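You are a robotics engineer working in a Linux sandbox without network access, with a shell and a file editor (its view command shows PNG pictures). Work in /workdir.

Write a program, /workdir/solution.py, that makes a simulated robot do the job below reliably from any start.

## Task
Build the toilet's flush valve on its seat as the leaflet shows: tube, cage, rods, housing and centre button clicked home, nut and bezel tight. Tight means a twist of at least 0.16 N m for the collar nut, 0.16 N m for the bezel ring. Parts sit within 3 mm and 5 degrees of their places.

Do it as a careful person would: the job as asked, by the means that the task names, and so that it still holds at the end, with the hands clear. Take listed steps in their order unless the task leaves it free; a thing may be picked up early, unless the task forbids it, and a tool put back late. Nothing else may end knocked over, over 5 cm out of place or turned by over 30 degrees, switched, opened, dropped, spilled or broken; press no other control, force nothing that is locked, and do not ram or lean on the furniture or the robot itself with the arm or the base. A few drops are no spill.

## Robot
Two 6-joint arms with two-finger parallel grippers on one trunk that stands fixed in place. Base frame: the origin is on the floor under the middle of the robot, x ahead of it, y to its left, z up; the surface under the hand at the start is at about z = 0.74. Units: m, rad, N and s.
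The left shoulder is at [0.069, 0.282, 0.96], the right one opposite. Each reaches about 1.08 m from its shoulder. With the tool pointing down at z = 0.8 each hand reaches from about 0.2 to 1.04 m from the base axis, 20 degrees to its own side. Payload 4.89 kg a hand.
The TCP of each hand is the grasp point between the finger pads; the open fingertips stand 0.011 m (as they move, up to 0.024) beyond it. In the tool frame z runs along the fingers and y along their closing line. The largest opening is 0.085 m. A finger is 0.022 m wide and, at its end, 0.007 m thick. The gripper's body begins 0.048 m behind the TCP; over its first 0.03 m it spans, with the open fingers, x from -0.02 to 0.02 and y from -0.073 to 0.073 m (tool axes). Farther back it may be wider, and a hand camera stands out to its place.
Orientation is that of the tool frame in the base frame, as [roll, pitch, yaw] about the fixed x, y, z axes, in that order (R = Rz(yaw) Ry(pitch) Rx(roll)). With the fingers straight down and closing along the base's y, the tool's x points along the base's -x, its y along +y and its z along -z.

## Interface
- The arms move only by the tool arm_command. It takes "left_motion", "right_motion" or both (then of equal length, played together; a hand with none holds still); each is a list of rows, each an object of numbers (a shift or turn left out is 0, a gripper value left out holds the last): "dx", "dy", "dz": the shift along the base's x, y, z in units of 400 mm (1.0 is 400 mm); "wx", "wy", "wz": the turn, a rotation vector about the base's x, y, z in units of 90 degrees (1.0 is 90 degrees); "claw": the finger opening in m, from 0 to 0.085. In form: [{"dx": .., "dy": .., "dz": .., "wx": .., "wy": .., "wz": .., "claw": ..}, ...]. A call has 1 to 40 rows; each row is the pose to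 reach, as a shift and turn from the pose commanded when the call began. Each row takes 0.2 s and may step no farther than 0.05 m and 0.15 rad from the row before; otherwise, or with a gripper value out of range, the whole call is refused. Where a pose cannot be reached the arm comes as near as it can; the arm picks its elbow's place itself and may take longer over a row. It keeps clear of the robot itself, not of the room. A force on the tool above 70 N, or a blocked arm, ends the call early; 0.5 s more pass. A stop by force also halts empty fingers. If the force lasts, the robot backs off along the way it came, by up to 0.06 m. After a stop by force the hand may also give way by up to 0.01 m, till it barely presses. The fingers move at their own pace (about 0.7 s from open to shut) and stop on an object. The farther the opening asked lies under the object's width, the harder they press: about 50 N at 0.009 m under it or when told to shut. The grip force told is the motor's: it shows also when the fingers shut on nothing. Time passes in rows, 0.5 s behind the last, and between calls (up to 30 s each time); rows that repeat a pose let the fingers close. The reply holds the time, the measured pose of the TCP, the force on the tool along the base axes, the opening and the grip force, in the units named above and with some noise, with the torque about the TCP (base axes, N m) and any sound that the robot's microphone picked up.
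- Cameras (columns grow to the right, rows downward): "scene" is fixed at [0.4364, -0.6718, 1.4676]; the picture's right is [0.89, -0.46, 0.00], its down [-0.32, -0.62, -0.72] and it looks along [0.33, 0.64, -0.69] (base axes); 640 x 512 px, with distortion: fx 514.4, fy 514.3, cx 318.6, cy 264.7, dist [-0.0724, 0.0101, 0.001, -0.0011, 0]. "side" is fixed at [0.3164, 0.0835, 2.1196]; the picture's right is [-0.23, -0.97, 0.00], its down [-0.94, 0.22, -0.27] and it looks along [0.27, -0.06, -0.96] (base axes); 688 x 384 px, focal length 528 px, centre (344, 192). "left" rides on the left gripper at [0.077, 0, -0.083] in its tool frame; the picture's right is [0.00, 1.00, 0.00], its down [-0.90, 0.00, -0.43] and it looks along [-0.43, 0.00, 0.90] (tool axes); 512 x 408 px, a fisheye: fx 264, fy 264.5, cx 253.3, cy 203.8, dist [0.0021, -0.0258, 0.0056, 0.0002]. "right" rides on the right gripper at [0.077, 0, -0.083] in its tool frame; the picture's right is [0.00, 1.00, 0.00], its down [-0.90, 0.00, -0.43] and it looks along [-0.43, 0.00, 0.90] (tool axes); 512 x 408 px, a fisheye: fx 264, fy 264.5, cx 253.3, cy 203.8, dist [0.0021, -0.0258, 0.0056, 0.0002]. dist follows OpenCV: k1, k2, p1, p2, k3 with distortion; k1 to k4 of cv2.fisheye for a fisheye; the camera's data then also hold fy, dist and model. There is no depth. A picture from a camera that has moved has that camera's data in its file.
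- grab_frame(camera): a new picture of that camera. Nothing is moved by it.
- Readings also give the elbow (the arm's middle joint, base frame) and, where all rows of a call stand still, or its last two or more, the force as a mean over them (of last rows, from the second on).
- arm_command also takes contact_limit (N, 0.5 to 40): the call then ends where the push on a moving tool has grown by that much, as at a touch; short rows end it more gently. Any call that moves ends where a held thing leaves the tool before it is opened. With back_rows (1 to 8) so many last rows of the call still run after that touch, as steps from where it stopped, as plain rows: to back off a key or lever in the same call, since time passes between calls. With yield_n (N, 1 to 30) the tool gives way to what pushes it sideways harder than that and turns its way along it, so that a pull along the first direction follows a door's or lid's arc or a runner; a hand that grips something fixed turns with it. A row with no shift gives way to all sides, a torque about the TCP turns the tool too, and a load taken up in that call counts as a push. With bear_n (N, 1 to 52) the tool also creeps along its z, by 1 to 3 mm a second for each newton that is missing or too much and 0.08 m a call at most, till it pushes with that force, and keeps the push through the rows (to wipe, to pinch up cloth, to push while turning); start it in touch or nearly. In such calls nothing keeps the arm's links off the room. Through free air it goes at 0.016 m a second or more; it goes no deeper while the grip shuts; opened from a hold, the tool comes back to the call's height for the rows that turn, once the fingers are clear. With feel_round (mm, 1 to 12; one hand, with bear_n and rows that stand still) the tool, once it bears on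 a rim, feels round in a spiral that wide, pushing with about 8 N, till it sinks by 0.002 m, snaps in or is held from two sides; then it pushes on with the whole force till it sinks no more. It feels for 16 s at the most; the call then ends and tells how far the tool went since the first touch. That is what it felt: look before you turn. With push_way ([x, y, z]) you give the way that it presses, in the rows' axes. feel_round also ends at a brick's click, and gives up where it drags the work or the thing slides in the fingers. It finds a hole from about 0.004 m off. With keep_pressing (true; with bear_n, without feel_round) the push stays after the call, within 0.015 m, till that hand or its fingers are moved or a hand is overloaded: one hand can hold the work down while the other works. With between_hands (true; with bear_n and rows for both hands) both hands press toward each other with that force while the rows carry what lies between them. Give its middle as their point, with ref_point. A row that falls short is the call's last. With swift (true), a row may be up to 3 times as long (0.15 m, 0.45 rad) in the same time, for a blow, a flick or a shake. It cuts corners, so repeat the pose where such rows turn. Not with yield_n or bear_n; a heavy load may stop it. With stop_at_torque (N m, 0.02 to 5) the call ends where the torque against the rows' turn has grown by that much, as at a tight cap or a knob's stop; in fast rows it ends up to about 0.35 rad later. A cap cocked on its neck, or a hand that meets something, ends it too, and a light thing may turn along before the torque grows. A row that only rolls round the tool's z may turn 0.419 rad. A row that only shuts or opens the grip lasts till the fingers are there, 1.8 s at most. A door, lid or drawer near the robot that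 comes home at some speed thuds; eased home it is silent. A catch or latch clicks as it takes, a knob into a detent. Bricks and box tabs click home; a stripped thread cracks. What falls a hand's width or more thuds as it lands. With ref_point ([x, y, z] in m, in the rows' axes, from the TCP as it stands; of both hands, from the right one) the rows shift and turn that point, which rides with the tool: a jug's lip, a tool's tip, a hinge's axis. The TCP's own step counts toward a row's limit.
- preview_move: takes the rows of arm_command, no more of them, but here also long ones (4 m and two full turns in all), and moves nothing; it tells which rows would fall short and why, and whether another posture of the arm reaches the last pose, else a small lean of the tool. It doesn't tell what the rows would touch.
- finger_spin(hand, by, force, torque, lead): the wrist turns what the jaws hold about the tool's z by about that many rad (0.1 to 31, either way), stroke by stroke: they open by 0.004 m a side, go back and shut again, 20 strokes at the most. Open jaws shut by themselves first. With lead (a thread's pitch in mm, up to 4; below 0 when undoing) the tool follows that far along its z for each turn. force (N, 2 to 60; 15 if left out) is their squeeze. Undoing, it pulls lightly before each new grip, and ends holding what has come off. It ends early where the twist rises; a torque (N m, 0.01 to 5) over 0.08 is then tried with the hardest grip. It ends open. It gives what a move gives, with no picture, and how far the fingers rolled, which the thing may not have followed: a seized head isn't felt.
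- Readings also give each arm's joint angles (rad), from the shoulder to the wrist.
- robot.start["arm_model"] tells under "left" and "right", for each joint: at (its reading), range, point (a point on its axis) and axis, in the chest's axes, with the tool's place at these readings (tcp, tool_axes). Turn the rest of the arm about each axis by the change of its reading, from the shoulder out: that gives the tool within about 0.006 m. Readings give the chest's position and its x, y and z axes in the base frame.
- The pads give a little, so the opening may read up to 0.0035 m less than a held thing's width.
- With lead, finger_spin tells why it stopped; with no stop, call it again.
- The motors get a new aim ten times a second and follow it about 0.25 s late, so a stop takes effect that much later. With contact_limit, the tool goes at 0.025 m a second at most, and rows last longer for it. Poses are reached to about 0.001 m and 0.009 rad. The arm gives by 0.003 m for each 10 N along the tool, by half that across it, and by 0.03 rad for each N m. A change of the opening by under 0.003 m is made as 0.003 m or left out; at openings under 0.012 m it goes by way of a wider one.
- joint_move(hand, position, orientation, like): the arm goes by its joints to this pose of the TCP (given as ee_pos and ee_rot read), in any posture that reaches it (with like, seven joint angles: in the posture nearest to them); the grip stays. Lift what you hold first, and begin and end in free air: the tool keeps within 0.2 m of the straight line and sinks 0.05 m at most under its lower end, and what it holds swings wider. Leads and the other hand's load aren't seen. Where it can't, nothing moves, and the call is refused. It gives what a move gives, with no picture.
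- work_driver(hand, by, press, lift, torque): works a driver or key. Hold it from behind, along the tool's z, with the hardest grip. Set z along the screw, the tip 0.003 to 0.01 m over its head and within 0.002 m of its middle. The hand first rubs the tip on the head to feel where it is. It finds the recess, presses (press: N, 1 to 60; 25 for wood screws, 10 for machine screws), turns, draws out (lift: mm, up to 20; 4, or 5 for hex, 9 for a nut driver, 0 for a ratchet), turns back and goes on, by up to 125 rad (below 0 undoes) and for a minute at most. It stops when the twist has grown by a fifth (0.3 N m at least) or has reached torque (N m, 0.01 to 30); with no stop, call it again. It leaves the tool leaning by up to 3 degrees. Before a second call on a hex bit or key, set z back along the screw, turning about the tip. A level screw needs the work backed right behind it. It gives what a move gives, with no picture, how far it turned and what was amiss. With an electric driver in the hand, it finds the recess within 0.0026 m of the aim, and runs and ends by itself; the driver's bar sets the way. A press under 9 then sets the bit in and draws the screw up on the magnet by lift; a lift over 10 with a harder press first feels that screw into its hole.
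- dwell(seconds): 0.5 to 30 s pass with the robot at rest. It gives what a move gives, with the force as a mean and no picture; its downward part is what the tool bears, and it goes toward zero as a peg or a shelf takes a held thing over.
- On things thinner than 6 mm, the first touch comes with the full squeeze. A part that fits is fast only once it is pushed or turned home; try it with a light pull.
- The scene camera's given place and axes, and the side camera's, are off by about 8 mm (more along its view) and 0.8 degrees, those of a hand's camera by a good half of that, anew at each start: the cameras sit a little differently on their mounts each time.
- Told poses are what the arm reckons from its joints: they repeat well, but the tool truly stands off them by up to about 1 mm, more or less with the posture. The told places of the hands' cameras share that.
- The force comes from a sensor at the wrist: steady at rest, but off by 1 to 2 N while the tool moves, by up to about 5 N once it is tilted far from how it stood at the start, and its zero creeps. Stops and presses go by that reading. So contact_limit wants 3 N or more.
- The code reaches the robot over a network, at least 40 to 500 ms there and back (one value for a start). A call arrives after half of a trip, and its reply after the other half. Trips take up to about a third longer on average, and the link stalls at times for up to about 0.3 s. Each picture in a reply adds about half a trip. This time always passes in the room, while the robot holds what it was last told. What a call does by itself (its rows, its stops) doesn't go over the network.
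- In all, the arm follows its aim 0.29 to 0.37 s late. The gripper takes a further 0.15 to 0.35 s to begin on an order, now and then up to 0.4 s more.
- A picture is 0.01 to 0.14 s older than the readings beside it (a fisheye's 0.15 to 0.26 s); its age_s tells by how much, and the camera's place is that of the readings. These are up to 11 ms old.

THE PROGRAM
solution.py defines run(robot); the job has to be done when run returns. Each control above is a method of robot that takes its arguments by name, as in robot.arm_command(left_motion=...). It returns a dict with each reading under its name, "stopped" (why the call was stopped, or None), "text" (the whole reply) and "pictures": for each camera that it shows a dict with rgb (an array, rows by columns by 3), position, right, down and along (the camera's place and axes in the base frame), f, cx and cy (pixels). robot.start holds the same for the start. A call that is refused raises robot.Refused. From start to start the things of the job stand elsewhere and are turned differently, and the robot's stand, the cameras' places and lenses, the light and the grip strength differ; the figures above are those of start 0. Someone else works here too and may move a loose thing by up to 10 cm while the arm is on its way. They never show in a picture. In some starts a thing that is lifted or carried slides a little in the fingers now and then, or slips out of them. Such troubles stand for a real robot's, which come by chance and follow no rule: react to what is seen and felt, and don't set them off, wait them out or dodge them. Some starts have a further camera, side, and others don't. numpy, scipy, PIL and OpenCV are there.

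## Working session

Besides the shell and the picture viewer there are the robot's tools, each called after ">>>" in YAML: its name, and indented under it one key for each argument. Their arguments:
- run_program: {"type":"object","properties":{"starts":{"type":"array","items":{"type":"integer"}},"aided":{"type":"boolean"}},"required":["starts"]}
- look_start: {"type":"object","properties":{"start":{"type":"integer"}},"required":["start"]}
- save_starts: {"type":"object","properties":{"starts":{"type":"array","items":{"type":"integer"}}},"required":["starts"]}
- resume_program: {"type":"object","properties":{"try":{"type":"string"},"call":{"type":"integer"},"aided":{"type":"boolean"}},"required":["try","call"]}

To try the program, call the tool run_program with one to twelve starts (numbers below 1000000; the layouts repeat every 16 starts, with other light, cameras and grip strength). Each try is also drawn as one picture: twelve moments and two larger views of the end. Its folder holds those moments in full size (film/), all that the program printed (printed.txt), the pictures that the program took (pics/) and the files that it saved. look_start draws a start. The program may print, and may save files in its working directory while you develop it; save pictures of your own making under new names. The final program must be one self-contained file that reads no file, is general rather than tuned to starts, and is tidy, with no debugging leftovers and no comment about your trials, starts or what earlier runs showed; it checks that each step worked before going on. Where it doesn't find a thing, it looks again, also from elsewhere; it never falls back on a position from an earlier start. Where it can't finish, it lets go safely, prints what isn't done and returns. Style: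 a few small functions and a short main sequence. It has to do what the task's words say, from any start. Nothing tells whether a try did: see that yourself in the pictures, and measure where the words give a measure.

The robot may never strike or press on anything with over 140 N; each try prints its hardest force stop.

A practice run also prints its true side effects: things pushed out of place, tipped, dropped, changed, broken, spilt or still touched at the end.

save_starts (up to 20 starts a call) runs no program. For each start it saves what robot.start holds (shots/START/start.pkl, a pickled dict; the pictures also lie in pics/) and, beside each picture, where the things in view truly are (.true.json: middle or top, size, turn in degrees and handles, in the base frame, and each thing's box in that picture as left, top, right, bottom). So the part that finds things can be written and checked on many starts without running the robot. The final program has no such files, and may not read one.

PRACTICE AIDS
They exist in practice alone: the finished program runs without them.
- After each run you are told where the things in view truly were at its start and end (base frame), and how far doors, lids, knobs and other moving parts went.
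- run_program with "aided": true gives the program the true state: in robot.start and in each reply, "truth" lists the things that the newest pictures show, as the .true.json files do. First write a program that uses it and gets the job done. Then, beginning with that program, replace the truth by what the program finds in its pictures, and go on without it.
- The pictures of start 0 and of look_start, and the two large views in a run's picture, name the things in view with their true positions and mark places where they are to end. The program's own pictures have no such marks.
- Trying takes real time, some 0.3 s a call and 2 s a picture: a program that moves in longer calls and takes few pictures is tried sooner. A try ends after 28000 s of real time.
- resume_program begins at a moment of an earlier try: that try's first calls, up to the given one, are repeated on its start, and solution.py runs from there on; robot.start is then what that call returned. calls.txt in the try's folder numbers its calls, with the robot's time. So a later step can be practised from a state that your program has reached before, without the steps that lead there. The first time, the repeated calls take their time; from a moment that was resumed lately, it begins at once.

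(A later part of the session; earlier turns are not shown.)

```bash
cd /workdir && cat src/20_hand.py src/30_bench.py
```

```text
# ---------------------------------------------------------------- arms

def line(start, goal, step=40, long_way=False):
    """Tool poses from start to goal that speed up and slow down gently, at most step apart.

    The long way turns the other way round the upright.
    """
    swing = wrap(heading(goal[:, 1]) - heading(start[:, 1]))
    swing -= long_way * np.copysign(2 * np.pi, swing)
    tilt, shift = turn_vector(pose(yaw=-swing) @ goal @ inv(start)), (goal - start)[:3, 3]
    count = int(1.5 * max(norm(shift) / step, (abs(swing) + norm(tilt)) / 0.14)) + 2
    share = np.arange(1, count + 1)[:, None] / count
    share = share ** 2 * (3 - 2 * share)
    frames = twist(share * (0, 0, 0, 0, 0, swing)) @ twist(share * np.r_[0, 0, 0, tilt]) @ start
    frames[:, :3, 3] = start[:3, 3] + share * shift
    return list(frames)


def lowest(shape, frame):
    return apply(frame, shape.hull)[:, 2].min()


class Hand:
    def __init__(self, robot, side):
        self.robot, self.side = robot, side
        self.sign = 1 if side == "left" else -1
        self.base = 1000 * np.add(robot.start["chest position"], robot.start["arm_model"][side]["point"][0])
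        self.rest = tool_pose(450, self.sign * 500, TABLE + 340)
        self.mount = np.eye(4)
        self.load, self.held = None, None   # the part it holds, and that part's pose in the tool frame
        self.source = None                  # where that part was taken from
        self.clicks = 0                     # clicks heard to take in its calls, less those heard to come undone
        self.read(robot.start)

    def read(self, reply):
        self.reply = reply
        self.pose = twist(np.r_[1000 * np.array(reply[self.side + "_ee_pos"]),
                                Rotation.from_euler("xyz", reply[self.side + "_ee_rot"]).as_rotvec()])
        self.force = np.array(reply[self.side + "_force"])
        self.gap = 1000 * reply[self.side + "_finger_gap"]
        sounds = "".join(re.findall(r"heard:.*", reply.get("text", "")))
        self.clicks += sounds.count("snap") - sounds.count("pop")
        if self.load and (self.gap < self.load.width - 4 or "left the tool" in reply["text"]):
            lost, self.load = self.load, None
            raise Failed(f"the {lost.name} slipped out of the fingers")

    def wrist(self, tools):
        """For tool poses: the wrist's centre, the axis of its middle joint (not of unit length) and the forearm's end."""
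        centre = tools[..., :3, 3] - 242 * tools[..., :3, 2]
        x, y, _ = np.moveaxis(centre - self.base, -1, 0)
        pan = np.arctan2(y, x) + self.sign * np.arcsin(133 / np.maximum(np.hypot(x, y), 133))
        across = np.stack([-np.sin(pan), np.cos(pan), 0 * pan], -1)
        axis = np.cross(tools[..., :3, 2], across)
        return centre, axis, centre - 100 * axis / norm(axis, axis=-1, keepdims=True) + self.sign * 127 * across

    def bones(self, tool):
        """Points along the middle of the wrist and the forearm."""
        centre, axis, end = self.wrist(tool)
        way = end - self.base
        out, rise = norm(way), np.array([0, 0, 1]) - way * way[2] / (way @ way)
        along = (out ** 2 + 425 ** 2 - 392 ** 2) / (2 * out)
        elbow = self.base + way * along / out + rise / norm(rise) * np.sqrt(max(425 ** 2 - along ** 2, 0))
        joints = centre, centre - 100 * axis / norm(axis), end, elbow
        return np.vstack([np.linspace(a, b, 8) for a, b in zip(joints, joints[1:])])

    def roll(self, tools):
        """How far the tool can turn about its z before its last joint is in the middle of its range."""
        return np.arctan2(*(-(self.wrist(tools)[1] * tools[..., :3, i]).sum(-1) for i in (1, 0)))

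    def reaches(self, tools, margin=1):
        """Whether the arm can go through these poses, one after the other, within its limits."""
        tools = np.array(tools)
        centre, axis, end = self.wrist(tools)
        stretch = norm(end - self.base, axis=1)
        return bool(stretch.max() < 809 - 4 * margin and stretch.min() > 190 and centre[:, 0].min() > 215 + 15 * margin
                    and norm(axis, axis=1).min() > 0.35 + 0.1 * margin
                    and abs(np.unwrap(self.roll(tools))).max() < 3.04 - 0.1 * margin)

    def arm_room(self, tool, solids):
        """The least distance from the wrist and the forearm to the solids and the table."""
        bones = self.bones(tool)
        return min([bones[:, 2].min() - TABLE - 45] + [shape.distance(apply(inv(frame), bones), 70) - 58 for shape, frame in solids])

    def drawn_in(self, tools):
        """The poses, with those beyond the arm's length drawn in toward the shoulder."""
        tools = np.array(tools)
        for _ in range(5):
            way = self.wrist(tools)[2] - self.base
            excess = np.maximum(norm(way, axis=1) - 803, 0)
            tools[:, :2, 3] -= way[:, :2] * (excess / norm(way[:, :2], axis=1))[:, None]
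        return list(tools)

    def route(self, start, goal, ceiling, solids, load, margin=1):
        """Poses up from start, across above the ceiling and down to goal; None if there is no such way.

        load holds points of what is carried, in the tool frame.
        """
        hull = np.vstack([whole_hand(40).hull, *load])

        def cleared(frame, height):
            return raised(frame, max(height - apply(frame, hull)[:, 2].min(), 0))

        for height, long_way in itertools.product(ceiling + np.array([0, 80, 160]), (False, True)):
            high = cleared(start, height), cleared(goal, height)
            across = [cleared(frame, height) for frame in line(*high, 35, long_way)]
            frames = self.drawn_in(line(start, high[0]) + across + line(high[1], goal))
            if self.reaches(frames[2:], margin) and all(self.arm_room(frame, solids) > 0 for frame in self.drawn_in(across[::3])):
                return frames

    def send(self, frames, gap=None, wait=0, **options):
        """Runs the tool through the poses, the fingers going to gap after wait of them; tells whether it got to the last."""
        start = self.pose
        for first in range(0, len(frames), 40):
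            rows = []
            for index, frame in enumerate(frames[first:first + 40], first):
                shift, turn = (frame - start)[:3, 3] / 400, turn_vector(frame @ inv(start)) / (np.pi / 2)
                rows.append(dict(zip(("dx", "dy", "dz", "wx", "wy", "wz"), map(float, (*shift, *turn)))))
                if gap is not None and index >= wait:
                    rows[-1]["claw"] = float(np.clip(gap, 0, 85)) / 1000
            self.read(self.robot.arm_command(**{self.side + "_motion": rows}, **options))
            if self.reply["stopped"]:
                return False
            start = frame
        return True

    def move(self, goal, gap=None, step=40, **options):
        return self.send(line(self.pose, goal, step) + [goal] * 2, gap, **options)

    def creep(self, goal, step=4, limit=6):
        """Goes slowly to goal and stops at a touch; tells whether it got there."""
        return self.move(goal, step=step, contact_limit=limit)

    def press(self, force):
        """Pushes down until the force is reached; the arm gives by up to half a mm for each N."""
        self.creep(raised(self.pose, -force / 2 - 4), 1.8, force)

    def bear(self, frames, force, **options):
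        """Runs through the poses while it bears down; this leaves the arm's aim some mm below the tool."""
        return self.send(frames, bear_n=force, push_way=[0, 0, -1], **options)

    def grip(self, gap):
        self.send([self.pose] * 2, gap)

    def clasp(self, part):
        self.grip(part.width - 9)
        if abs(self.gap - part.width + 0.5) > 2.5:
            self.grip(part.width + 6)
            raise Failed(f"the {part.name} was not gripped")

    def let_go(self, spare=7):
        self.load = None
        self.grip(self.gap + spare)

    def look(self):
        view = View(self, self.robot.grab_frame(camera=self.side)["pictures"][self.side])
        self.pose = view.tool
        return view


# ---------------------------------------------------------------- the bench

SURE = 0.22     # the least quality at which a thing counts as seen


def in_holder(holder, name):
    return holder @ pose(IN_HOLDER[name], 0, 6)


class Bench:
    """The two hands, and where every thing was last seen."""

    def __init__(self, robot):
        self.hands = [Hand(robot, side) for side in ("left", "right")]
        self.at, self.built = {}, []
        self.places = []    # spots on the table between those where things stood at first

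    def solids(self, *left_out):
        return [(SHAPES[name], frame) for name, frame in self.at.items() if name not in left_out]

    def ceiling(self, *left_out):
        """The height at which a hand passes over everything but the leaflet."""
        return 18 + max([TABLE + 180 * (len(self.at) < 3)]
                        + [apply(frame, shape.hull)[:, 2].max() for shape, frame in self.solids("leaflet", *left_out)])

    def home(self, part):
        return self.at["seat"] @ pose(part.x, 0, part.foot)

    def unclicked(self):
        """How many of the built parts' clicks have not been heard to take."""
        return sum(name in PRESSED for name in self.built) - sum(hand.clicks for hand in self.hands)

    def find(self, survey, names):
        """Notes those of the named things that the survey shows resting as they came, the surest first."""
        standing = [name for name in names if name in IN_HOLDER]
        found = []
        for name in set(names) - set(standing) - set(self.at):
            rest = lying(SHAPES[name]) if name == "centre button" else pose()
            for fit, frame in survey.sightings(name, rest, self.solids()):
                if name == "holder" and standing:
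                    for way in (frame, frame @ pose(yaw=np.pi)):
                        fits = [quality(survey.views, SHAPES[own], in_holder(way, own)) for own in standing]
                        found.append((min(fit, 2 * np.mean(fits)), name, way))
                else:
                    found.append((fit, name, frame))
        for fit, name, frame in sorted(found, key=lambda entry: -entry[0]):
            if fit > SURE and name not in self.at and not crowded(SHAPES[name], frame, self.solids()):
                self.put(survey.views, name, frame)
                if name == "holder":
                    self.at.update({own: in_holder(frame, own) for own in standing})

    def find_stray(self, survey, name):
        """Notes where the survey shows a part that may have fallen over."""
        shape, others = SHAPES[name], self.solids()
        rests = [pose(), lying(shape), reversed_(shape, pose())][:1 + min(len(shape.rings), 2)]
        found = [sighting for rest in rests for sighting in survey.sightings(name, rest, others)]
        if name in IN_HOLDER and "holder" in self.at:
            frame = in_holder(self.at["holder"], name)
            found.append((1.5 * quality(survey.views, shape, frame, others), frame))
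        say("stray", name, [(round(fit, 2), round(frame[2, 2]), np.round(frame[:2, 3])) for fit, frame in sorted(found, key=lambda entry: -entry[0])[:4]])
        fit, frame = max(found, key=lambda entry: entry[0], default=(0, None))
        if fit > SURE:
            self.put(survey.views, name, frame)

    def put(self, views, name, frame):
        """Notes a thing's pose, with its marked end the way round that the pictures show."""
        self.at[name] = reversed_(SHAPES[name], frame) if top_mark(views, name, frame, self.solids(name)) < 0 else frame

    def free_places(self, name):
        """The spots with the most room for setting a part down."""
        taken = np.vstack([apply(frame, shape.hull)[:, :2] for shape, frame in self.solids(name)])
        places = np.array(self.places)
        worth = np.minimum(norm(places[:, None] - taken, axis=-1).min(1), 130) - abs(places[:, 0] - 620) / 10
        best = []
        for place in places[np.argsort(-worth)]:
            if all(norm(place - other) > 80 for other in best):
                best.append(place)
        return best[:4]

    def travel(self, hand, goal, gap=None):
        """Takes a hand up, over everything and down to goal, with the other hand out of the way."""
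        for other in self.hands:
            if other is not hand and abs(other.pose - other.rest).max() > 5:
                self.over(other, other.rest, 85)
        self.over(hand, goal, gap)

    def over(self, hand, goal, gap=None, extra=0):
        ceiling = self.ceiling() + extra
        load = [apply(hand.held, hand.load.shape.hull)] if hand.load else []
        frames = hand.route(hand.pose, goal, ceiling, self.solids(), load, 0)
        if frames is None or not hand.send(frames + [goal] * 2, gap, 1 + np.argmax([frame[2, 3] > ceiling + 20 for frame in frames])):
            raise Failed(f"the {hand.side} hand could not get where it had to")

    def view_from(self, hand, x, y, z, yaw=0):
        """A picture from about this place, leaning as far as the reach needs; none if it is out of reach."""
        for lean in (0, -0.15, -0.3, -0.45):
            goal = tool_pose(x, y, z, yaw, lean)
            if hand.reaches([goal]):
                self.travel(hand, goal, 85)
                return [hand.look()]
        return []

    def sweep(self, hand, shift=0):
        """Pictures of this hand's half of the table."""
        x, y = self.at["seat"][:2, 3] + shift
        height = max(TABLE + 260, self.ceiling() + 15)
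        return [view for dx, dy in ((-80, 130), (50, 130), (190, 130), (190, 380), (50, 380), (-80, 380))
                for view in self.view_from(hand, x + dx, y + hand.sign * dy, height)]


def find_seat(bench):
    for hand, x, y in zip(bench.hands * 2, (640, 640, 520, 780), (40, -120, 160, -40)):
        views = bench.view_from(hand, x, y, TABLE + 310)
        fit, frame = max(Survey(views).sightings("seat", pose()), key=lambda entry: entry[0], default=(0, None))
        if fit > 0.33:
            return frame
    raise Failed("the seat was not found")


def look_round(bench):
    """Finds the seat, calibrates both cameras on it and finds all the other things."""
    bench.at["seat"] = find_seat(bench)
    x, y = bench.at["seat"][:2, 3]
    close, wide = [], []
    for hand in bench.hands:
        close = [view for yaw, z in ((-1.5, 155), (0, 155), (1.5, 155), (2.2 * hand.sign, 200), (-2.7 * hand.sign, 200))
                 for view in bench.view_from(hand, x, y, TABLE + z, yaw)]
        wide += bench.sweep(hand)
        bench.at["seat"] = calibrate(close + [view for view in wide if view.hand is hand], bench.at["seat"])
    dots = [np.median([view.colour(apply(bench.at["seat"], np.array([[at, 0, 34]]))) for view in close], axis=0)
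            for at in (66.4, -66.4)]
    if (dots[0] - dots[1]) @ (0, 1, -1) < 0:
        bench.at["seat"] = bench.at["seat"] @ pose(yaw=np.pi)
    survey = Survey(wide)
    bench.at["leaflet"] = survey.leaflet(bench.at["seat"])
    for _ in range(2):
        bench.find(survey, SHAPES)
    spots = [frame[:2, 3] for name, frame in bench.at.items() if name != "leaflet"]
    bench.places = [(a + b) / 2 for a, b in itertools.combinations_with_replacement(spots, 2)]


def look_again(bench, stray, shift):
    """Finds all the loose things anew; the stray one may lie any way up."""
    views = [view for hand in bench.hands for view in bench.sweep(hand, shift)]
    dump("sweep", bench, views)
    bench.at = {name: frame for name, frame in bench.at.items() if name in ("seat", "leaflet", *bench.built)}
    survey = Survey(views, bench.solids("seat", "leaflet"))
    for _ in range(2):
        bench.find(survey, set(SHAPES) - {stray, *bench.built})
    bench.find_stray(survey, stray)
```

```bash
cd /workdir && cat src/40_plan.py src/50_job.py
```

```text
# ---------------------------------------------------------------- choosing a grip

AMPLE = 6       # more room than this round the hand is no better
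LOOK = 50       # a part is looked at from this far over its grip
HOVER = 18      # and its place from this far over its first touch
SPARE = 12      # the fingers open this much wider than a part
SWING = 0.17    # a hand turns this far each way beside the one that holds the work
EVERY = np.arange(24) * np.pi / 12
SIDEWAYS = (1.35, np.pi / 2, 1.1, 1.8, 0.9, 2.05)       # leans for a slim part that lies
TIPPING = (0, 0.78, -0.78, 0.97, -0.6, 0.6, -0.97)      # and for one that is set down, perhaps turned by a quarter


@dataclass
class Plan:
    hand: Hand
    part: Part
    grip: np.ndarray    # the tool's pose in the part's frame
    goal: np.ndarray    # the part's pose where it goes
    slide: float        # how far over that it is let go


def grip_pose(part, lean, shift):
    """The tool in the part's frame, with the lowest corner of the pads at the part's floor."""
    beyond = min(8 * abs(np.sin(lean)), part.depth - 11 * abs(np.cos(lean)))
    tip = tool_pose(shift - beyond * np.sign(lean), 0, part.floor + 11 * abs(np.sin(lean)), 0, lean)
    return twist(part.base) @ tip @ pose(z=-fingertip(part.width))


def room(hand, tool, gap, solids):
    """The least distance from the hand and its arm to the solids; below 0 if it would touch the table."""
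    if lowest(whole_hand(round(gap)), tool) < TABLE + 1:
        return -AMPLE
    return min(spacing(whole_hand(round(gap)), tool, solids), hand.arm_room(tool, solids))


def merit(hand, tool, gap, solids, ceiling):
    """How well the hand can go straight down to this pose; below 0 it cannot."""
    if not hand.reaches([tool]):
        return -99
    column = [raised(tool, height) for height in np.linspace(0, max(ceiling + 40 - tool[2, 3], 0), 5)[1:]]
    drawn = [near for far, near in zip(column, hand.drawn_in(column)) if norm(far - near) > 1]
    return min([AMPLE, room(hand, tool, gap, solids)] + [room(hand, near, gap, solids) - 5 for near in drawn])


def awkward(hand, tool):
    """A small cost for a camera that is not on the robot's side or a wrist that is turned far."""
    _, axis, end = hand.wrist(tool)
    return 0.5 * (1 + tool[:3, 0] @ axis / norm(axis)) + max(norm(end - hand.base) - 740, 0) / 60


def good_turns(hand, frame, grip, turns, gap, solids, ceiling, point, hover):
    """The turns of a grip about a part's axis that leave room for the hand, as (worth, turn), the best first.

    From hover above it, the camera should see the point.
    """
    good = []
    tools = [(frame @ pose(yaw=turn) @ grip, turn) for turn in turns]
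    for cost, turn, tool in sorted(((awkward(hand, tool), turn, tool) for tool, turn in tools), key=lambda entry: entry[0]):
        while good and max(good)[0] >= AMPLE - cost:
            yield good.pop(good.index(max(good)))
        clear = merit(hand, tool, gap, solids, ceiling)
        if clear > 0.5:
            sight = np.linspace(point, (raised(tool, hover) @ CAMERA)[:3, 3], 30)[5:]
            good.append((clear - cost - 4 + min([4] + [shape.distance(apply(inv(at), sight)) / 3 for shape, at in solids]), turn))
    yield from sorted(good, reverse=True)


def choose_grip(bench, part, frame, goal):
    """The hand and the grip with the most room, both where the part is and where it goes."""
    solids, ceiling = bench.solids(part.name), bench.ceiling()
    top = (frame @ pose(z=part.shape.height * (frame[2, 2] > -0.5)))[:3, 3]
    options = [(4 * abs(lean - part.leans[0]) + 0.5 * (shift != -4 * bool(part.x)) + slide / 20
                + 0.3 * (hand.sign * (frame - goal)[1, 3] < 0), hand, grip_pose(part, lean, shift), slide)
               for hand, lean, shift, slide in itertools.product(bench.hands, part.leans, (0, 4, -4), part.slides)]
    best, plan = -99, None
    for cost, hand, grip, slide in sorted(options, key=lambda option: option[0]):
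        if 2 * AMPLE - cost <= best:
            break
        picks = good_turns(hand, frame, grip, part.turns or EVERY, part.width + SPARE, solids, ceiling, top, LOOK)
        for worth, pick in itertools.islice(picks, 1):
            own = pose(yaw=pick) @ grip
            load = [apply(inv(own), part.shape.hull)]
            for more, turn in good_turns(hand, raised(goal, slide), own, (0, np.pi) if part.turns else EVERY, part.width + 6,
                                         solids, ceiling, raised(goal, part.way)[:3, 3], part.way + HOVER - slide):
                if worth + more - cost <= best:
                    break
                if hand.route(frame @ own, raised(goal, part.way + HOVER) @ pose(yaw=turn) @ own, ceiling, solids, load):
                    best, plan = worth + more - cost, Plan(hand, part, own, goal @ pose(yaw=turn), slide)
    return plan


def table_moves(part, upright):
    """Ways to grip a part that stands (1), lies (0) or is upside down (-1), each with how it may then be set down."""
    height, radius = part.shape.height, part.shape.radius
    part = replace(part, mate="", x=0, slides=(0,), leans=TIPPING)
    if upright == 1:
        return [(part, pose())]
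    part = replace(part, depth=radius - 1.6)
    if upright == -1:
        return [(replace(part, width=2 * radius, floor=max(height - 30, 2), base=(0, 0, height, np.pi, 0, 0)), lying(part.shape))]
    floors = (part.floor, height / 2 - 11, -3) if part.width > 2 * radius - 1 else (part.floor,)
    ways = [replace(part, floor=floor, leans=SIDEWAYS) for floor in floors]
    if height < 70:
        ways.append(replace(part, width=height, floor=-min(radius - 4, 16), leans=(0,), base=(0, 0, height / 2, np.pi / 2, 0, 0)))
    return [(part, pose())] * (part.name not in SLIM) + [(way, lying(part.shape)) for way in ways]


def choose_move(bench, part, frame, detours=2):
    """The first move of a part's way home: straight there, or to a free spot where it is easier to grip."""
    upright, slim = round(frame[2, 2]), part.name in SLIM
    if upright == 1 or upright == 0 and slim:
        own = part if upright else replace(part, leans=SIDEWAYS, depth=part.shape.radius - 1.6)
        plan = choose_grip(bench, own, frame, bench.home(part))
        if plan:
            return plan
    for moved, rest in table_moves(part, upright):
        more = int(rest[2, 2] < 0.5 and not slim)
        if more < detours and choose_grip(bench, moved, frame, frame):
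            for yaw, place in itertools.product((np.pi, np.pi / 2, -np.pi / 2), bench.free_places(part.name)):
                plan = choose_grip(bench, moved, frame, pose(*place, TABLE, yaw) @ rest)
                if plan and choose_move(bench, part, plan.goal, more):
                    return plan


def choose_pair(bench, still, turning):
    """A hand and pose that hold one built part from the side, and a hand and pose that turn another from above."""
    ceiling, options = bench.ceiling(), []
    for (holder, turner), lean, turn in itertools.product((bench.hands, bench.hands[::-1]), (np.pi / 2, -np.pi / 2), EVERY):
        side = bench.home(still) @ pose(yaw=turn) @ grip_pose(still, lean, 0)
        for quarter in (np.pi / 2, -np.pi / 2):
            top = bench.home(turning) @ pose(yaw=turn + quarter) @ grip_pose(turning, 0, 0)
            ends = [top @ pose(yaw=angle) for angle in (-SWING, SWING)]
            if holder.reaches([side]) and turner.reaches(ends):
                apart = norm(holder.bones(side)[:, None] - turner.bones(top), axis=-1).min()
                beside = [(whole_hand(round(still.width)), side)]
                clear = min(merit(holder, side, still.width + SPARE, bench.solids(still.name, "bezel ring"), ceiling),
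                            *(spacing(whole_hand(round(turning.width) + 6), end, beside) for end in ends))
                options.append((min(clear, 3) + min(apart, 260) / 50 - awkward(holder, side), clear, holder, side, turner, top))
    options = [option for option in options if option[1] > 0]
    if not options:
        raise Failed(f"the {still.name} cannot be held")
    say("pair", [(round(o[0], 1), round(o[1], 1), o[2].side, np.round(o[3][:3, 2], 2), round(o[3][2, 0])) for o in sorted(options, key=lambda o: -o[0])[:3]])
    return max(options, key=lambda option: option[0])[2:]


# ---------------------------------------------------------------- taking a part

def spot(bench, view, name):
    """Corrects where a loose thing stands from a picture."""
    shape, before, others = SHAPES[name], bench.at[name], bench.solids(name)
    turns = name in TWO_ENDED or abs(before[2, 2]) < 0.5
    pivot = level(before @ pose(z=shape.height / 2))
    frame = search(view, shape, before, {0: (10, 0.8), 1: (10, 0.8), 5: (0.09 * turns, 0.03)}, pivot, others)
    frame = refine([view], shape, frame, (1.5, 1.5, 0.1, 0, 0, 0.03 * turns), pivot, others)
    fit = quality([view], shape, frame, others)
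    note("spot", name, view, [(shape, frame)], others, fit=fit, moved=(frame - before)[:3, 3])
    if fit < SURE or norm((frame - before)[:3, 3]) > 7:
        raise Failed(f"the {name} is not where it was")
    if top_mark([view], name, frame, others) < 0:
        raise Failed(f"the {name} lies the other way round")
    bench.at[name] = frame


def take(bench, plan):
    """Grips the part and lifts it, away from anything that it might catch on."""
    hand, part = plan.hand, plan.part
    bench.travel(hand, raised(bench.at[part.name] @ plan.grip, LOOK), part.width + SPARE)
    spot(bench, hand.look(), part.name)
    if not hand.creep(bench.at[part.name] @ plan.grip):
        raise Failed(f"something is in the way of the {part.name}")
    hand.clasp(part)
    hand.load, hand.held, hand.source = part, inv(plan.grip), bench.at.pop(part.name)
    ways = [pose()] + [pose(6 * np.cos(turn), 6 * np.sin(turn)) for turn in EVERY[::3]]
    solids = [solid for solid in bench.solids("holder") if solid[0].boxes]
    aside = max(ways, key=lambda way: min([3] + [spacing(part.shape, way @ raised(hand.source, height), solids) for height in (8, 16, 24)]))
    hand.send(line(hand.pose, aside @ raised(hand.pose, 2), 3) + line(aside @ raised(hand.pose, 2), aside @ raised(hand.pose, 25), 8))


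def see_held(bench, hand, view):
    """Corrects how the part sits in the fingers from a picture."""
    part, others = hand.load, bench.solids()
    start, pivot = view.tool @ hand.held, view.tool @ pose(z=fingertip(part.width) - 10)
    slid = search(view, part.shape, start, {0: (8, 0.8), 2: (10, 1), 4: (0.24, 0.03)}, pivot, others)
    fits = [refine([view], part.shape, frame, (1, 0.7, 1, 0.004, 0.02, 0), pivot, others) for frame in (start, slid)]
    if part.name == "valve cage":
        fits = [refine([view], part.shape, frame, (0, 0, 0, 0, 0, 0.02), None, others) for frame in fits]
    stayed, moved = (quality([view], part.shape, frame, others) for frame in fits)
    new = inv(view.tool) @ fits[int(moved > 1.15 * stayed + 0.02)]
    note("held", part.name, view, [(part.shape, view.tool @ new)], others, fit=[stayed, moved], moved=(new - hand.held)[:3, 3], tilt=turn_vector(new @ inv(hand.held)))
    hand.held = new


# ---------------------------------------------------------------- putting it in place

SEATED = {"rests": 3.8, "clicks": 5.5, "screws": 9.3}   # how far over its home a part may be when it is first felt to stop


def release(bench, hand, frame):
    bench.at[hand.load.name] = frame
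    hand.let_go()
    hand.move(raised(hand.pose, 40), step=15)


def set_down(bench, hand, goal):
    """Puts the held part down away from the valve."""
    bench.travel(hand, raised(goal, 25) @ inv(hand.held))
    see_held(bench, hand, hand.look())
    hand.move(raised(goal, 20) @ inv(hand.held), step=6)
    hand.creep(raised(goal, -8) @ inv(hand.held), 3, 4)
    say("set down", (hand.pose @ hand.held - goal)[:3, 3])
    release(bench, hand, goal)


def see_place(bench, hand, view):
    """How far the picture shows the way in to lie beside where it was thought."""
    part = hand.load
    shape, frame = SHAPES[part.mate], bench.at[part.mate]
    others = bench.solids(part.mate) + [(part.shape, view.tool @ hand.held)]
    entry = level(raised(bench.home(part), part.way))
    new = refine([view], shape, frame, (1, 1, 0.1, 0.005, 0.005, 0.005 * (part.mate in TWO_ENDED)), entry, others)
    note("mate", part.mate, view, [(shape, new)], others, fit=quality([view], shape, new, others), moved=(new @ inv(frame) @ entry - entry)[:3, 3], tilt=turn_vector(new @ inv(frame)))
    return (new @ inv(frame) @ entry - entry)[:2, 3]


def align(bench, plan):
    """Brings the held part just over its mate; returns its home as the hand's camera sees it."""
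    hand, part, shifts = plan.hand, plan.part, []
    bench.travel(hand, raised(plan.goal, part.way + HOVER) @ inv(hand.held))
    for height in (5, 2):
        view = hand.look()
        see_held(bench, hand, view)
        shifts.append(see_place(bench, hand, view))
        home = pose(*np.mean(shifts, axis=0)) @ plan.goal
        hand.move(raised(home, part.way + height) @ inv(hand.held), step=6)
    return home


def lower(plan, home):
    """Lowers the held part onto its mate, feeling round where it catches; tells whether it went down."""
    hand = plan.hand
    for attempt in range(4):
        if attempt:
            hand.bear([hand.pose] * 5, 12, feel_round=3)
            brief(hand)
            home = pose(*(hand.pose @ hand.held - home)[:2, 3]) @ home
        hand.creep(raised(home, plan.slide or -6) @ inv(hand.held), step=3)
        say("down", (hand.pose @ hand.held - home)[:3, 3], hand.force)
        if (hand.pose @ hand.held - home)[2, 3] < plan.slide + SEATED[plan.part.joint]:
            return True
    return False


def fit(bench, plan):
    """Puts the held part home and lets it go there."""
    hand, part = plan.hand, plan.part
    if not any(lower(plan, align(bench, plan)) for _ in range(2)):
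        raise Failed(f"the {part.name} does not go down")
    for force in (22, 30) * (part.joint == "clicks"):
        if bench.unclicked() >= 0:
            hand.press(force)
            say("press", force, (hand.pose @ hand.held - plan.goal)[:3, 3], hand.force, bench.unclicked())
    bench.built.append(part.name)
    release(bench, hand, bench.home(part))
    check(bench, hand, part)


# ---------------------------------------------------------------- making it fast

SNUG, TIGHT = 0.12, 0.24    # N m
PAIRS = {"collar nut": (PART["collar nut"], replace(PART["overflow tube"], floor=156), -1),     # held, turned, and which way
         "bezel ring": (replace(PART["button housing"], floor=-2), PART["bezel ring"], 1)}


def press_top(bench, part, force):
    """Pushes on a built part with the fingertips."""
    height, gap = PRESSED[part.name]
    home = bench.home(part)
    plan = choose_grip(bench, replace(part, mate="", floor=height, width=gap), home, home)
    if plan:
        hand, tool = plan.hand, home @ plan.grip
        bench.travel(hand, raised(tool, 15), gap)
        hand.creep(raised(tool, -5), 3)
        if force > 40:
            hand.bear([hand.pose] * 8, force)
        else:
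            hand.press(force)
        say("top", part.name, force, (hand.pose - tool)[:3, 3], hand.force, bench.unclicked())
        hand.send([raised(hand.pose, 45)] * 3)


def secure(bench, part):
    """Presses the built parts, the likeliest first and ever harder, until every click has been heard."""
    clicking = [other for other in PARTS if other.name in bench.built and other.name in PRESSED]
    topmost = [other for other in clicking if not other.x and not other.turns][-1:]
    presses = itertools.product([other for other in clicking if other.x or other.turns][::-1] + topmost, (28, 40, 52))
    for other, force in sorted(presses, key=lambda press: (press[0] is not part, press[1], not press[0].x or press[0].name != part.mate)):
        if bench.unclicked() > 0:
            press_top(bench, other, force)
    if bench.unclicked() > 0:
        raise Failed(f"with the {part.name} on, a click is not home")


def run_down(bench, hand, part):
    """Turns a part down its thread, stroke by stroke. Bearing down on it keeps the tube from turning along."""
    home, turned_by = bench.home(part), 0
    for stroke in range(8):
        tool = raised(home, max(7 - turned_by / np.pi, 1.5)) @ grip_pose(part, 0, 0)
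        tool = tool @ pose(yaw=hand.roll(tool) - 2.8)
        if stroke:
            hand.send([raised(hand.pose, 22) @ pose(yaw=angle) for angle in np.linspace(0, hand.roll(hand.pose) - 2.8, 18)]
                      + [raised(tool, 22)] * 2)
        else:
            bench.travel(hand, raised(tool, 15), part.width + SPARE)
        hand.move(tool, step=8)
        hand.clasp(part)
        snug = not hand.bear([hand.pose @ pose(yaw=0.15 * max(row - 2, 0)) for row in range(40)], 18, stop_at_torque=SNUG)
        turned_by += 2.8 - hand.roll(hand.pose)
        say("stroke", snug, turned_by, (hand.pose - tool)[:3, 3], hand.force, hand.reply[hand.side + "_wrist_torque"][2])
        hand.let_go(SPARE)
        if turned_by > (16 if snug else 21):
            break
    hand.send([raised(hand.pose, 40)] * 3)


def wind(turner, part, top, way):
    """Turns a part in short strokes until two in a row are stopped by the twist."""
    start, stops = top @ pose(yaw=-way * SWING), 0
    for _ in range(30):
        if not turner.creep(start):
            raise Failed(f"something is in the way of the {part.name}")
        turner.clasp(part)
        turner.send([turner.pose @ pose(yaw=way * angle) for angle in np.linspace(0, 2 * SWING, 12)], stop_at_torque=TIGHT)
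        stops = (stops + 1) * ("torque grew" in str(turner.reply["stopped"]))
        say("turn", stops, turn_vector(inv(start) @ turner.pose)[2], (turner.pose - top)[:3, 3], turner.force, turner.reply[turner.side + "_wrist_torque"][2])
        turner.let_go(6)
        if stops == 2:
            return
    raise Failed("the thread does not come tight")


def tighten(bench, part):
    """One hand holds the work from the side while the other turns from above."""
    still, turning, way = PAIRS[part.name]
    holder, side, turner, top = choose_pair(bench, still, turning)
    bench.travel(holder, side @ pose(z=-LOOK), still.width + SPARE)
    try:
        if not holder.creep(side):
            raise Failed(f"something is in the way of the {still.name}")
        holder.clasp(still)
        say("holder", (holder.pose - side)[:3, 3], holder.force, holder.gap)
        bench.over(turner, raised(top, 30) @ pose(yaw=-way * SWING), turning.width + 6, 80)
        wind(turner, turning, top, way)
    finally:
        bench.over(turner, turner.rest, 85, 80)
        holder.grip(still.width + SPARE)
        holder.move(side @ pose(z=-LOOK), step=15)


def check(bench, hand, part):
    view, others = hand.look(), bench.solids(part.name)
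    home = bench.home(part)
    frame = search(view, part.shape, raised(home, 3), {2: (5, 0.5)}, None, others)
    frame = refine([view], part.shape, frame, (0.5, 0.5, 1, 0, 0, 0), None, others)
    note("check", part.name, view, [(part.shape, frame)], others, fit=quality([view], part.shape, frame, others), moved=(frame - home)[:3, 3])


# ---------------------------------------------------------------- the job

def put_back(bench):
    for hand in bench.hands:
        if hand.load:
            set_down(bench, hand, hand.source)


def carry(bench, part):
    """Makes one move of a part's way home."""
    plan = part.name in bench.at and choose_move(bench, part, bench.at[part.name])
    if not plan:
        raise Failed(f"the {part.name} was not found where it can be gripped")
    say(part.name, plan.hand.side, "lean", np.arccos(-plan.grip[2, 2]), "slide", plan.slide, "to", plan.part.mate or plan.goal[:3, 2:].T)
    take(bench, plan)
    try:
        if plan.part.mate:
            fit(bench, plan)
        else:
            set_down(bench, plan.hand, plan.goal)
    finally:
        put_back(bench)
    if plan.part.mate and part.joint == "screws":
        run_down(bench, plan.hand, part)


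def build(bench, part):
    """Brings one part home and makes it fast, starting afresh where something goes wrong."""
    for attempt in range(10):
        try:
            if part.name not in bench.built:
                carry(bench, part)
            if part.name in bench.built:
                if part.joint == "screws":
                    checkpoint(bench, "run down", quiet=True)
                    tighten(bench, part)
                return secure(bench, part)
        except Failed as trouble:
            print(f"{trouble}; trying again")
            DEV["fails"] += 1
            if DEV["fails"] > 6: raise
            if part.name not in bench.built:
                checkpoint(bench, "trouble", quiet=True)
                look_again(bench, part.name, 25 * (attempt % 3) * (-1) ** attempt)
                say({k: np.round(v[:3, 3]).astype(int).tolist() for k, v in bench.at.items() if k not in bench.built})
                checkpoint(bench, "looked again", quiet=True)
    raise Failed(f"the {part.name} could not be fitted")


def run(robot):
    robot = Spy(robot)
    bench, done = Bench(robot), 0
    try:
        look_round(bench)
        say("missing", [name for name in SHAPES if name not in bench.at])
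        for part in PARTS:
            checkpoint(bench, "before " + part.name, quiet=True)
            build(bench, part)
            done += 1
        print("The valve is built.")
    except (Failed, robot.Refused) as trouble:
        print(f"Stopped: {trouble}. Not done: {', '.join(part.name for part in PARTS[done:])}.")
    for hand in bench.hands:
        bench.over(hand, hand.rest, 85)
```

```bash
cd /workdir && cat tmp/devhead.py build.sh tmp/none.py tmp/main1.py tmp/selfc.py tmp/plan.py; ls tmp runs | head -150
```

```text
# ---- development only
import pickle, os, json, time
np.set_printoptions(suppress=True, precision=2, linewidth=200)
DEV = dict(fails=0, n=0, calls=0, verbose=False, robot=None)
import builtins
def log(*a):
    with open('log.txt', 'a') as f: builtins.print(f"[{DEV['calls']}]", *a, file=f)
def print(*a, **k):
    log('PRINT', *a); builtins.print(*a, **k)
def say(*a):
    log(*[np.round(x, 2) if isinstance(x, (np.ndarray, float, np.floating)) else x for x in a])
def summary(): pass
def note(kind, name, view, items, others=(), **info):
    DEV['n'] += 1
    if 'tilt' in info: info['tilt'] = np.round(1000 * info['tilt'])
    log(f"#{DEV['n']} {kind} {name}", *[f"{k}={np.round(v, 2)}" for k, v in info.items()])
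    os.makedirs('notes', exist_ok=True)
    names = {id(s): n for n, s in SHAPES.items()}
    pickle.dump(dict(kind=kind, name=name, lens=view.lens, side=view.hand.side, mount=view.hand.mount, fingers=view.fingers.boxes,
                     items=[((s.rings, s.boxes, s.marks), f) for s, f in items], others=[((s.rings, s.boxes, s.marks), f) for s, f in others], info=info),
                open(f"notes/{DEV['n']:03d}.pkl", 'wb'))
class Spy:
    def __init__(self, robot): self._r = robot; self.start = robot.start; self.Refused = robot.Refused
    def __getattr__(self, name):
        def call(**kw):
            DEV['calls'] += 1
            r = getattr(self._r, name)(**kw)
            opts = {k: v for k, v in kw.items() if not k.endswith('_motion')}
            with open('replies.txt', 'a') as f: f.write(f"=== {DEV['calls']} {name} {opts}\n{r['text']}\n")
            DEV['last'] = r
            for l in re.findall('heard.*|.*left the tool.*|.*force on the tool (?!changed).*|.*blocked.*|.*short.*', r['text']): log('  >>', l[:150])
            return r
        return call
def checkpoint(bench, tag, **extra):
    pickle.dump(dict(at=bench.at, built=bench.built, mounts=[h.mount for h in bench.hands], clicks=[h.clicks for h in bench.hands], places=getattr(bench, 'places', None), calls=DEV['calls'], extra=extra), open(f'state_{DEV["calls"]}.pkl', 'wb'))
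    log('CHECKPOINT', tag)
def restore(robot, path):
    st = pickle.load(open(path, 'rb'))
    run_dir = os.path.dirname(path); start = int(run_dir.split('start')[-1]) % 16
    if 'arm_model' not in robot.start or 'left_ee_pos' not in robot.start:
        first = pickle.load(open(f'/workdir/shots/{start}/start.pkl', 'rb'))
        robot.start = {**first, **robot.dwell(seconds=0.5)}
    bench = Bench(robot); bench.at, bench.built = st['at'], st['built']
    for h, m in zip(bench.hands, st['mounts']): h.mount = m
    for h, c in zip(bench.hands, st.get('clicks', (0, 0))): h.clicks = c
    bench.places = st.get('places')
    DEV['calls'] += st['calls']
    return bench, st['extra']
def brief(hand):
    r = hand.reply; lines = [l for l in r['text'].split('\n') if not re.match(r'(left|right)[_ ]|chest|clock', l)]
    say(hand.pose[:3, 3], 'F', hand.force, 'gap', hand.gap, r[hand.side + '_grip_force'], ' | '.join(lines)[:500])
def truths(robot, *names):
    seen = {}
    for cam in ('scene', 'side', 'left', 'right'):
        try: r = robot.grab_frame(camera=cam)
        except robot.Refused: continue
        t = r.get('truth'); t = t.get('things', t) if isinstance(t, dict) else t
        for x in t or []: seen[x['name']] = x
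        if all(n in seen for n in names): break
    say(" ; ".join(f"{n[:4]} {seen[n]['centre'][2]} {seen[n]['yaw']}" for n in names if n in seen))
def dump(tag, bench, views):
    pickle.dump(dict(at=bench.at, built=bench.built, mounts={h.side: h.mount for h in bench.hands}, views=[(v.hand.side, v.lens) for v in views]), open(f'{tag}_{DEV["calls"]}.pkl', 'wb'))
#!/bin/bash
cd /workdir; cat src/*.py tmp/devhead.py $1 > solution.py; python -c "import solution"

def run(robot):
    robot = Spy(robot); DEV['aided'] = True
    bench, ex = restore(robot, '/workdir/runs/025_start9/state_288.pkl')
    try:
        for part in PARTS[11:]:
            checkpoint(bench, "before " + part.name, quiet=True)
            build(bench, part)
        for hand in bench.hands:
            bench.over(hand, hand.rest, 85)
    except Failed as e: print(e)
    checkpoint(bench, 'end')
import sys; sys.path.insert(0,'/workdir')
from dev import *
import re
from scipy.spatial.transform import Rotation as R
np.set_printoptions(suppress=True,precision=2,linewidth=200)
rows=[]
for d in glob.glob('runs/027_*'):
    st=int(d.split('start')[1]); b=fake_bench(st%16); txt=open(d+'/replies.txt').read()
    for h in b.hands:
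        s=h.side; last=None
        for p,r,j,e in zip(*[[eval(m) for m in re.findall(s+k+r': (.*)',txt)] for k in('_ee_pos','_ee_rot','_joint angles','_elbow')]):
            if j[5]<2.2 and j[5]>0.6 or last is not None and np.abs(np.subtract(j,last)).max()<.03: continue
            last=j
            T=S.twist(np.r_[1000*np.array(p),R.from_euler('xyz',r).as_rotvec()])
            bo=h.bones(T); pts=S.apply(T,S.whole_hand(30).hull); end,el=bo[-8],bo[-1]
            fa=np.linspace(end,el,30); pts=pts[(S.apply(S.inv(T),pts)[:,2]>-201)]
            c,ax,_=h.wrist(T); 
            D=np.linalg.norm(pts[:,None]-fa,axis=-1); a,k=np.unravel_index(D.argmin(),D.shape); rows.append((round(D.min()),int(k),S.apply(S.inv(T),pts)[a].round().tolist(),st,s,j[4],j[5],j[6],round(np.linalg.norm(el-1000*np.array(e)))))
for r in sorted(rows)[:14]: print(r)
import sys; sys.path.insert(0,'/workdir')
from dev import *
import itertools
S.say=lambda *a:None
for i in map(int,sys.argv[1:]):
    b=fake_bench(i); b.at=pickle.load(open(f'tmp/at{i}.pkl','rb')); out=[]; t0=time.time()
    spots=[f[:2,3] for n,f in b.at.items() if n!='leaflet']; b.places=[(a+c)/2 for a,c in itertools.combinations_with_replacement(spots,2)]
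    for p in S.PARTS:
        for k in range(3):
            pl=S.choose_move(b,p,b.at[p.name]) if p.name in b.at else None
            if pl is None: out.append(p.name+' NONE'); break
            t=b.at[p.name]@pl.grip; u=S.raised(pl.goal,pl.slide)@pl.grip
            lean=np.arccos(-pl.grip[2,2])*np.sign(pl.grip[2,0]); so=b.solids(p.name)
            r=S.room(pl.hand,t,p.width+S.SPARE,so),S.room(pl.hand,u,p.width+6,so)
            if not pl.part.mate: out.append(f'{p.name} MOVED {pl.hand.side} {lean:.1f} {pl.goal[:2,3].round()}'); b.at[p.name]=pl.goal; continue
            if r[0]<5 or abs(lean-pl.part.leans[0])>.01 or pl.slide: out.append('%s %s l%.1f %.0f/%.0f s%d'%(p.name.split()[1],pl.hand.side[0],lean,*r,pl.slide))
            break
        b.at[p.name]=b.home(p)
    print(i,'; '.join(out),round(time.time()-t0),flush=True)
runs:
002_start10
003_start15
004_start15
005_start15
006_start0
006_start1
006_start2
006_start3
006_start4
006_start5
006_start6
006_start7
007_start10
007_start11
007_start12
007_start13
007_start14
007_start15
007_start8
007_start9
008_start0
008_start1
008_start2
008_start3
008_start4
008_start5
008_start6
008_start7
009_start4
010_start4
011_start4
012_start4
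013_start4
014_start4
015_start4
016_start4
017_start4
018_start4
019_start4
020_start4
021_start4
022_start4
023_start0
023_start1
023_start3
023_start6
023_start8
023_start9
024_start9
025_start9
026_start9
027_start16
027_start17
027_start18
027_start19
027_start20
027_start21
027_start22
027_start23
027_start26
027_start29
027_start30
027_start31

tmp:
a.png
at0.pkl
at1.pkl
at10.pkl
at11.pkl
at12.pkl
at13.pkl
at14.pkl
at15.pkl
at2.pkl
at3.pkl
at4.pkl
at5.pkl
at6.pkl
at7.pkl
at8.pkl
at9.pkl
b.png
b.py
b.txt
btn.py
c.txt
cal.py
cal15.pkl
devhead.py
fit.py
g.py
l0.png
l1.png
l2.png
l3.png
l4.png
leaf.png
m.py
main1.py
mc.py
meas.py
meas2.py
mkat.py
none.py
notes.py
o1
o2
pair.py
plan.py
r2.py
r3.py
rect.py
sc0.png
sc1.png
sc2.png
sc3.png
selfc.py
stray.py
survey_main.py
t1.py
t2.py
t3.py
```

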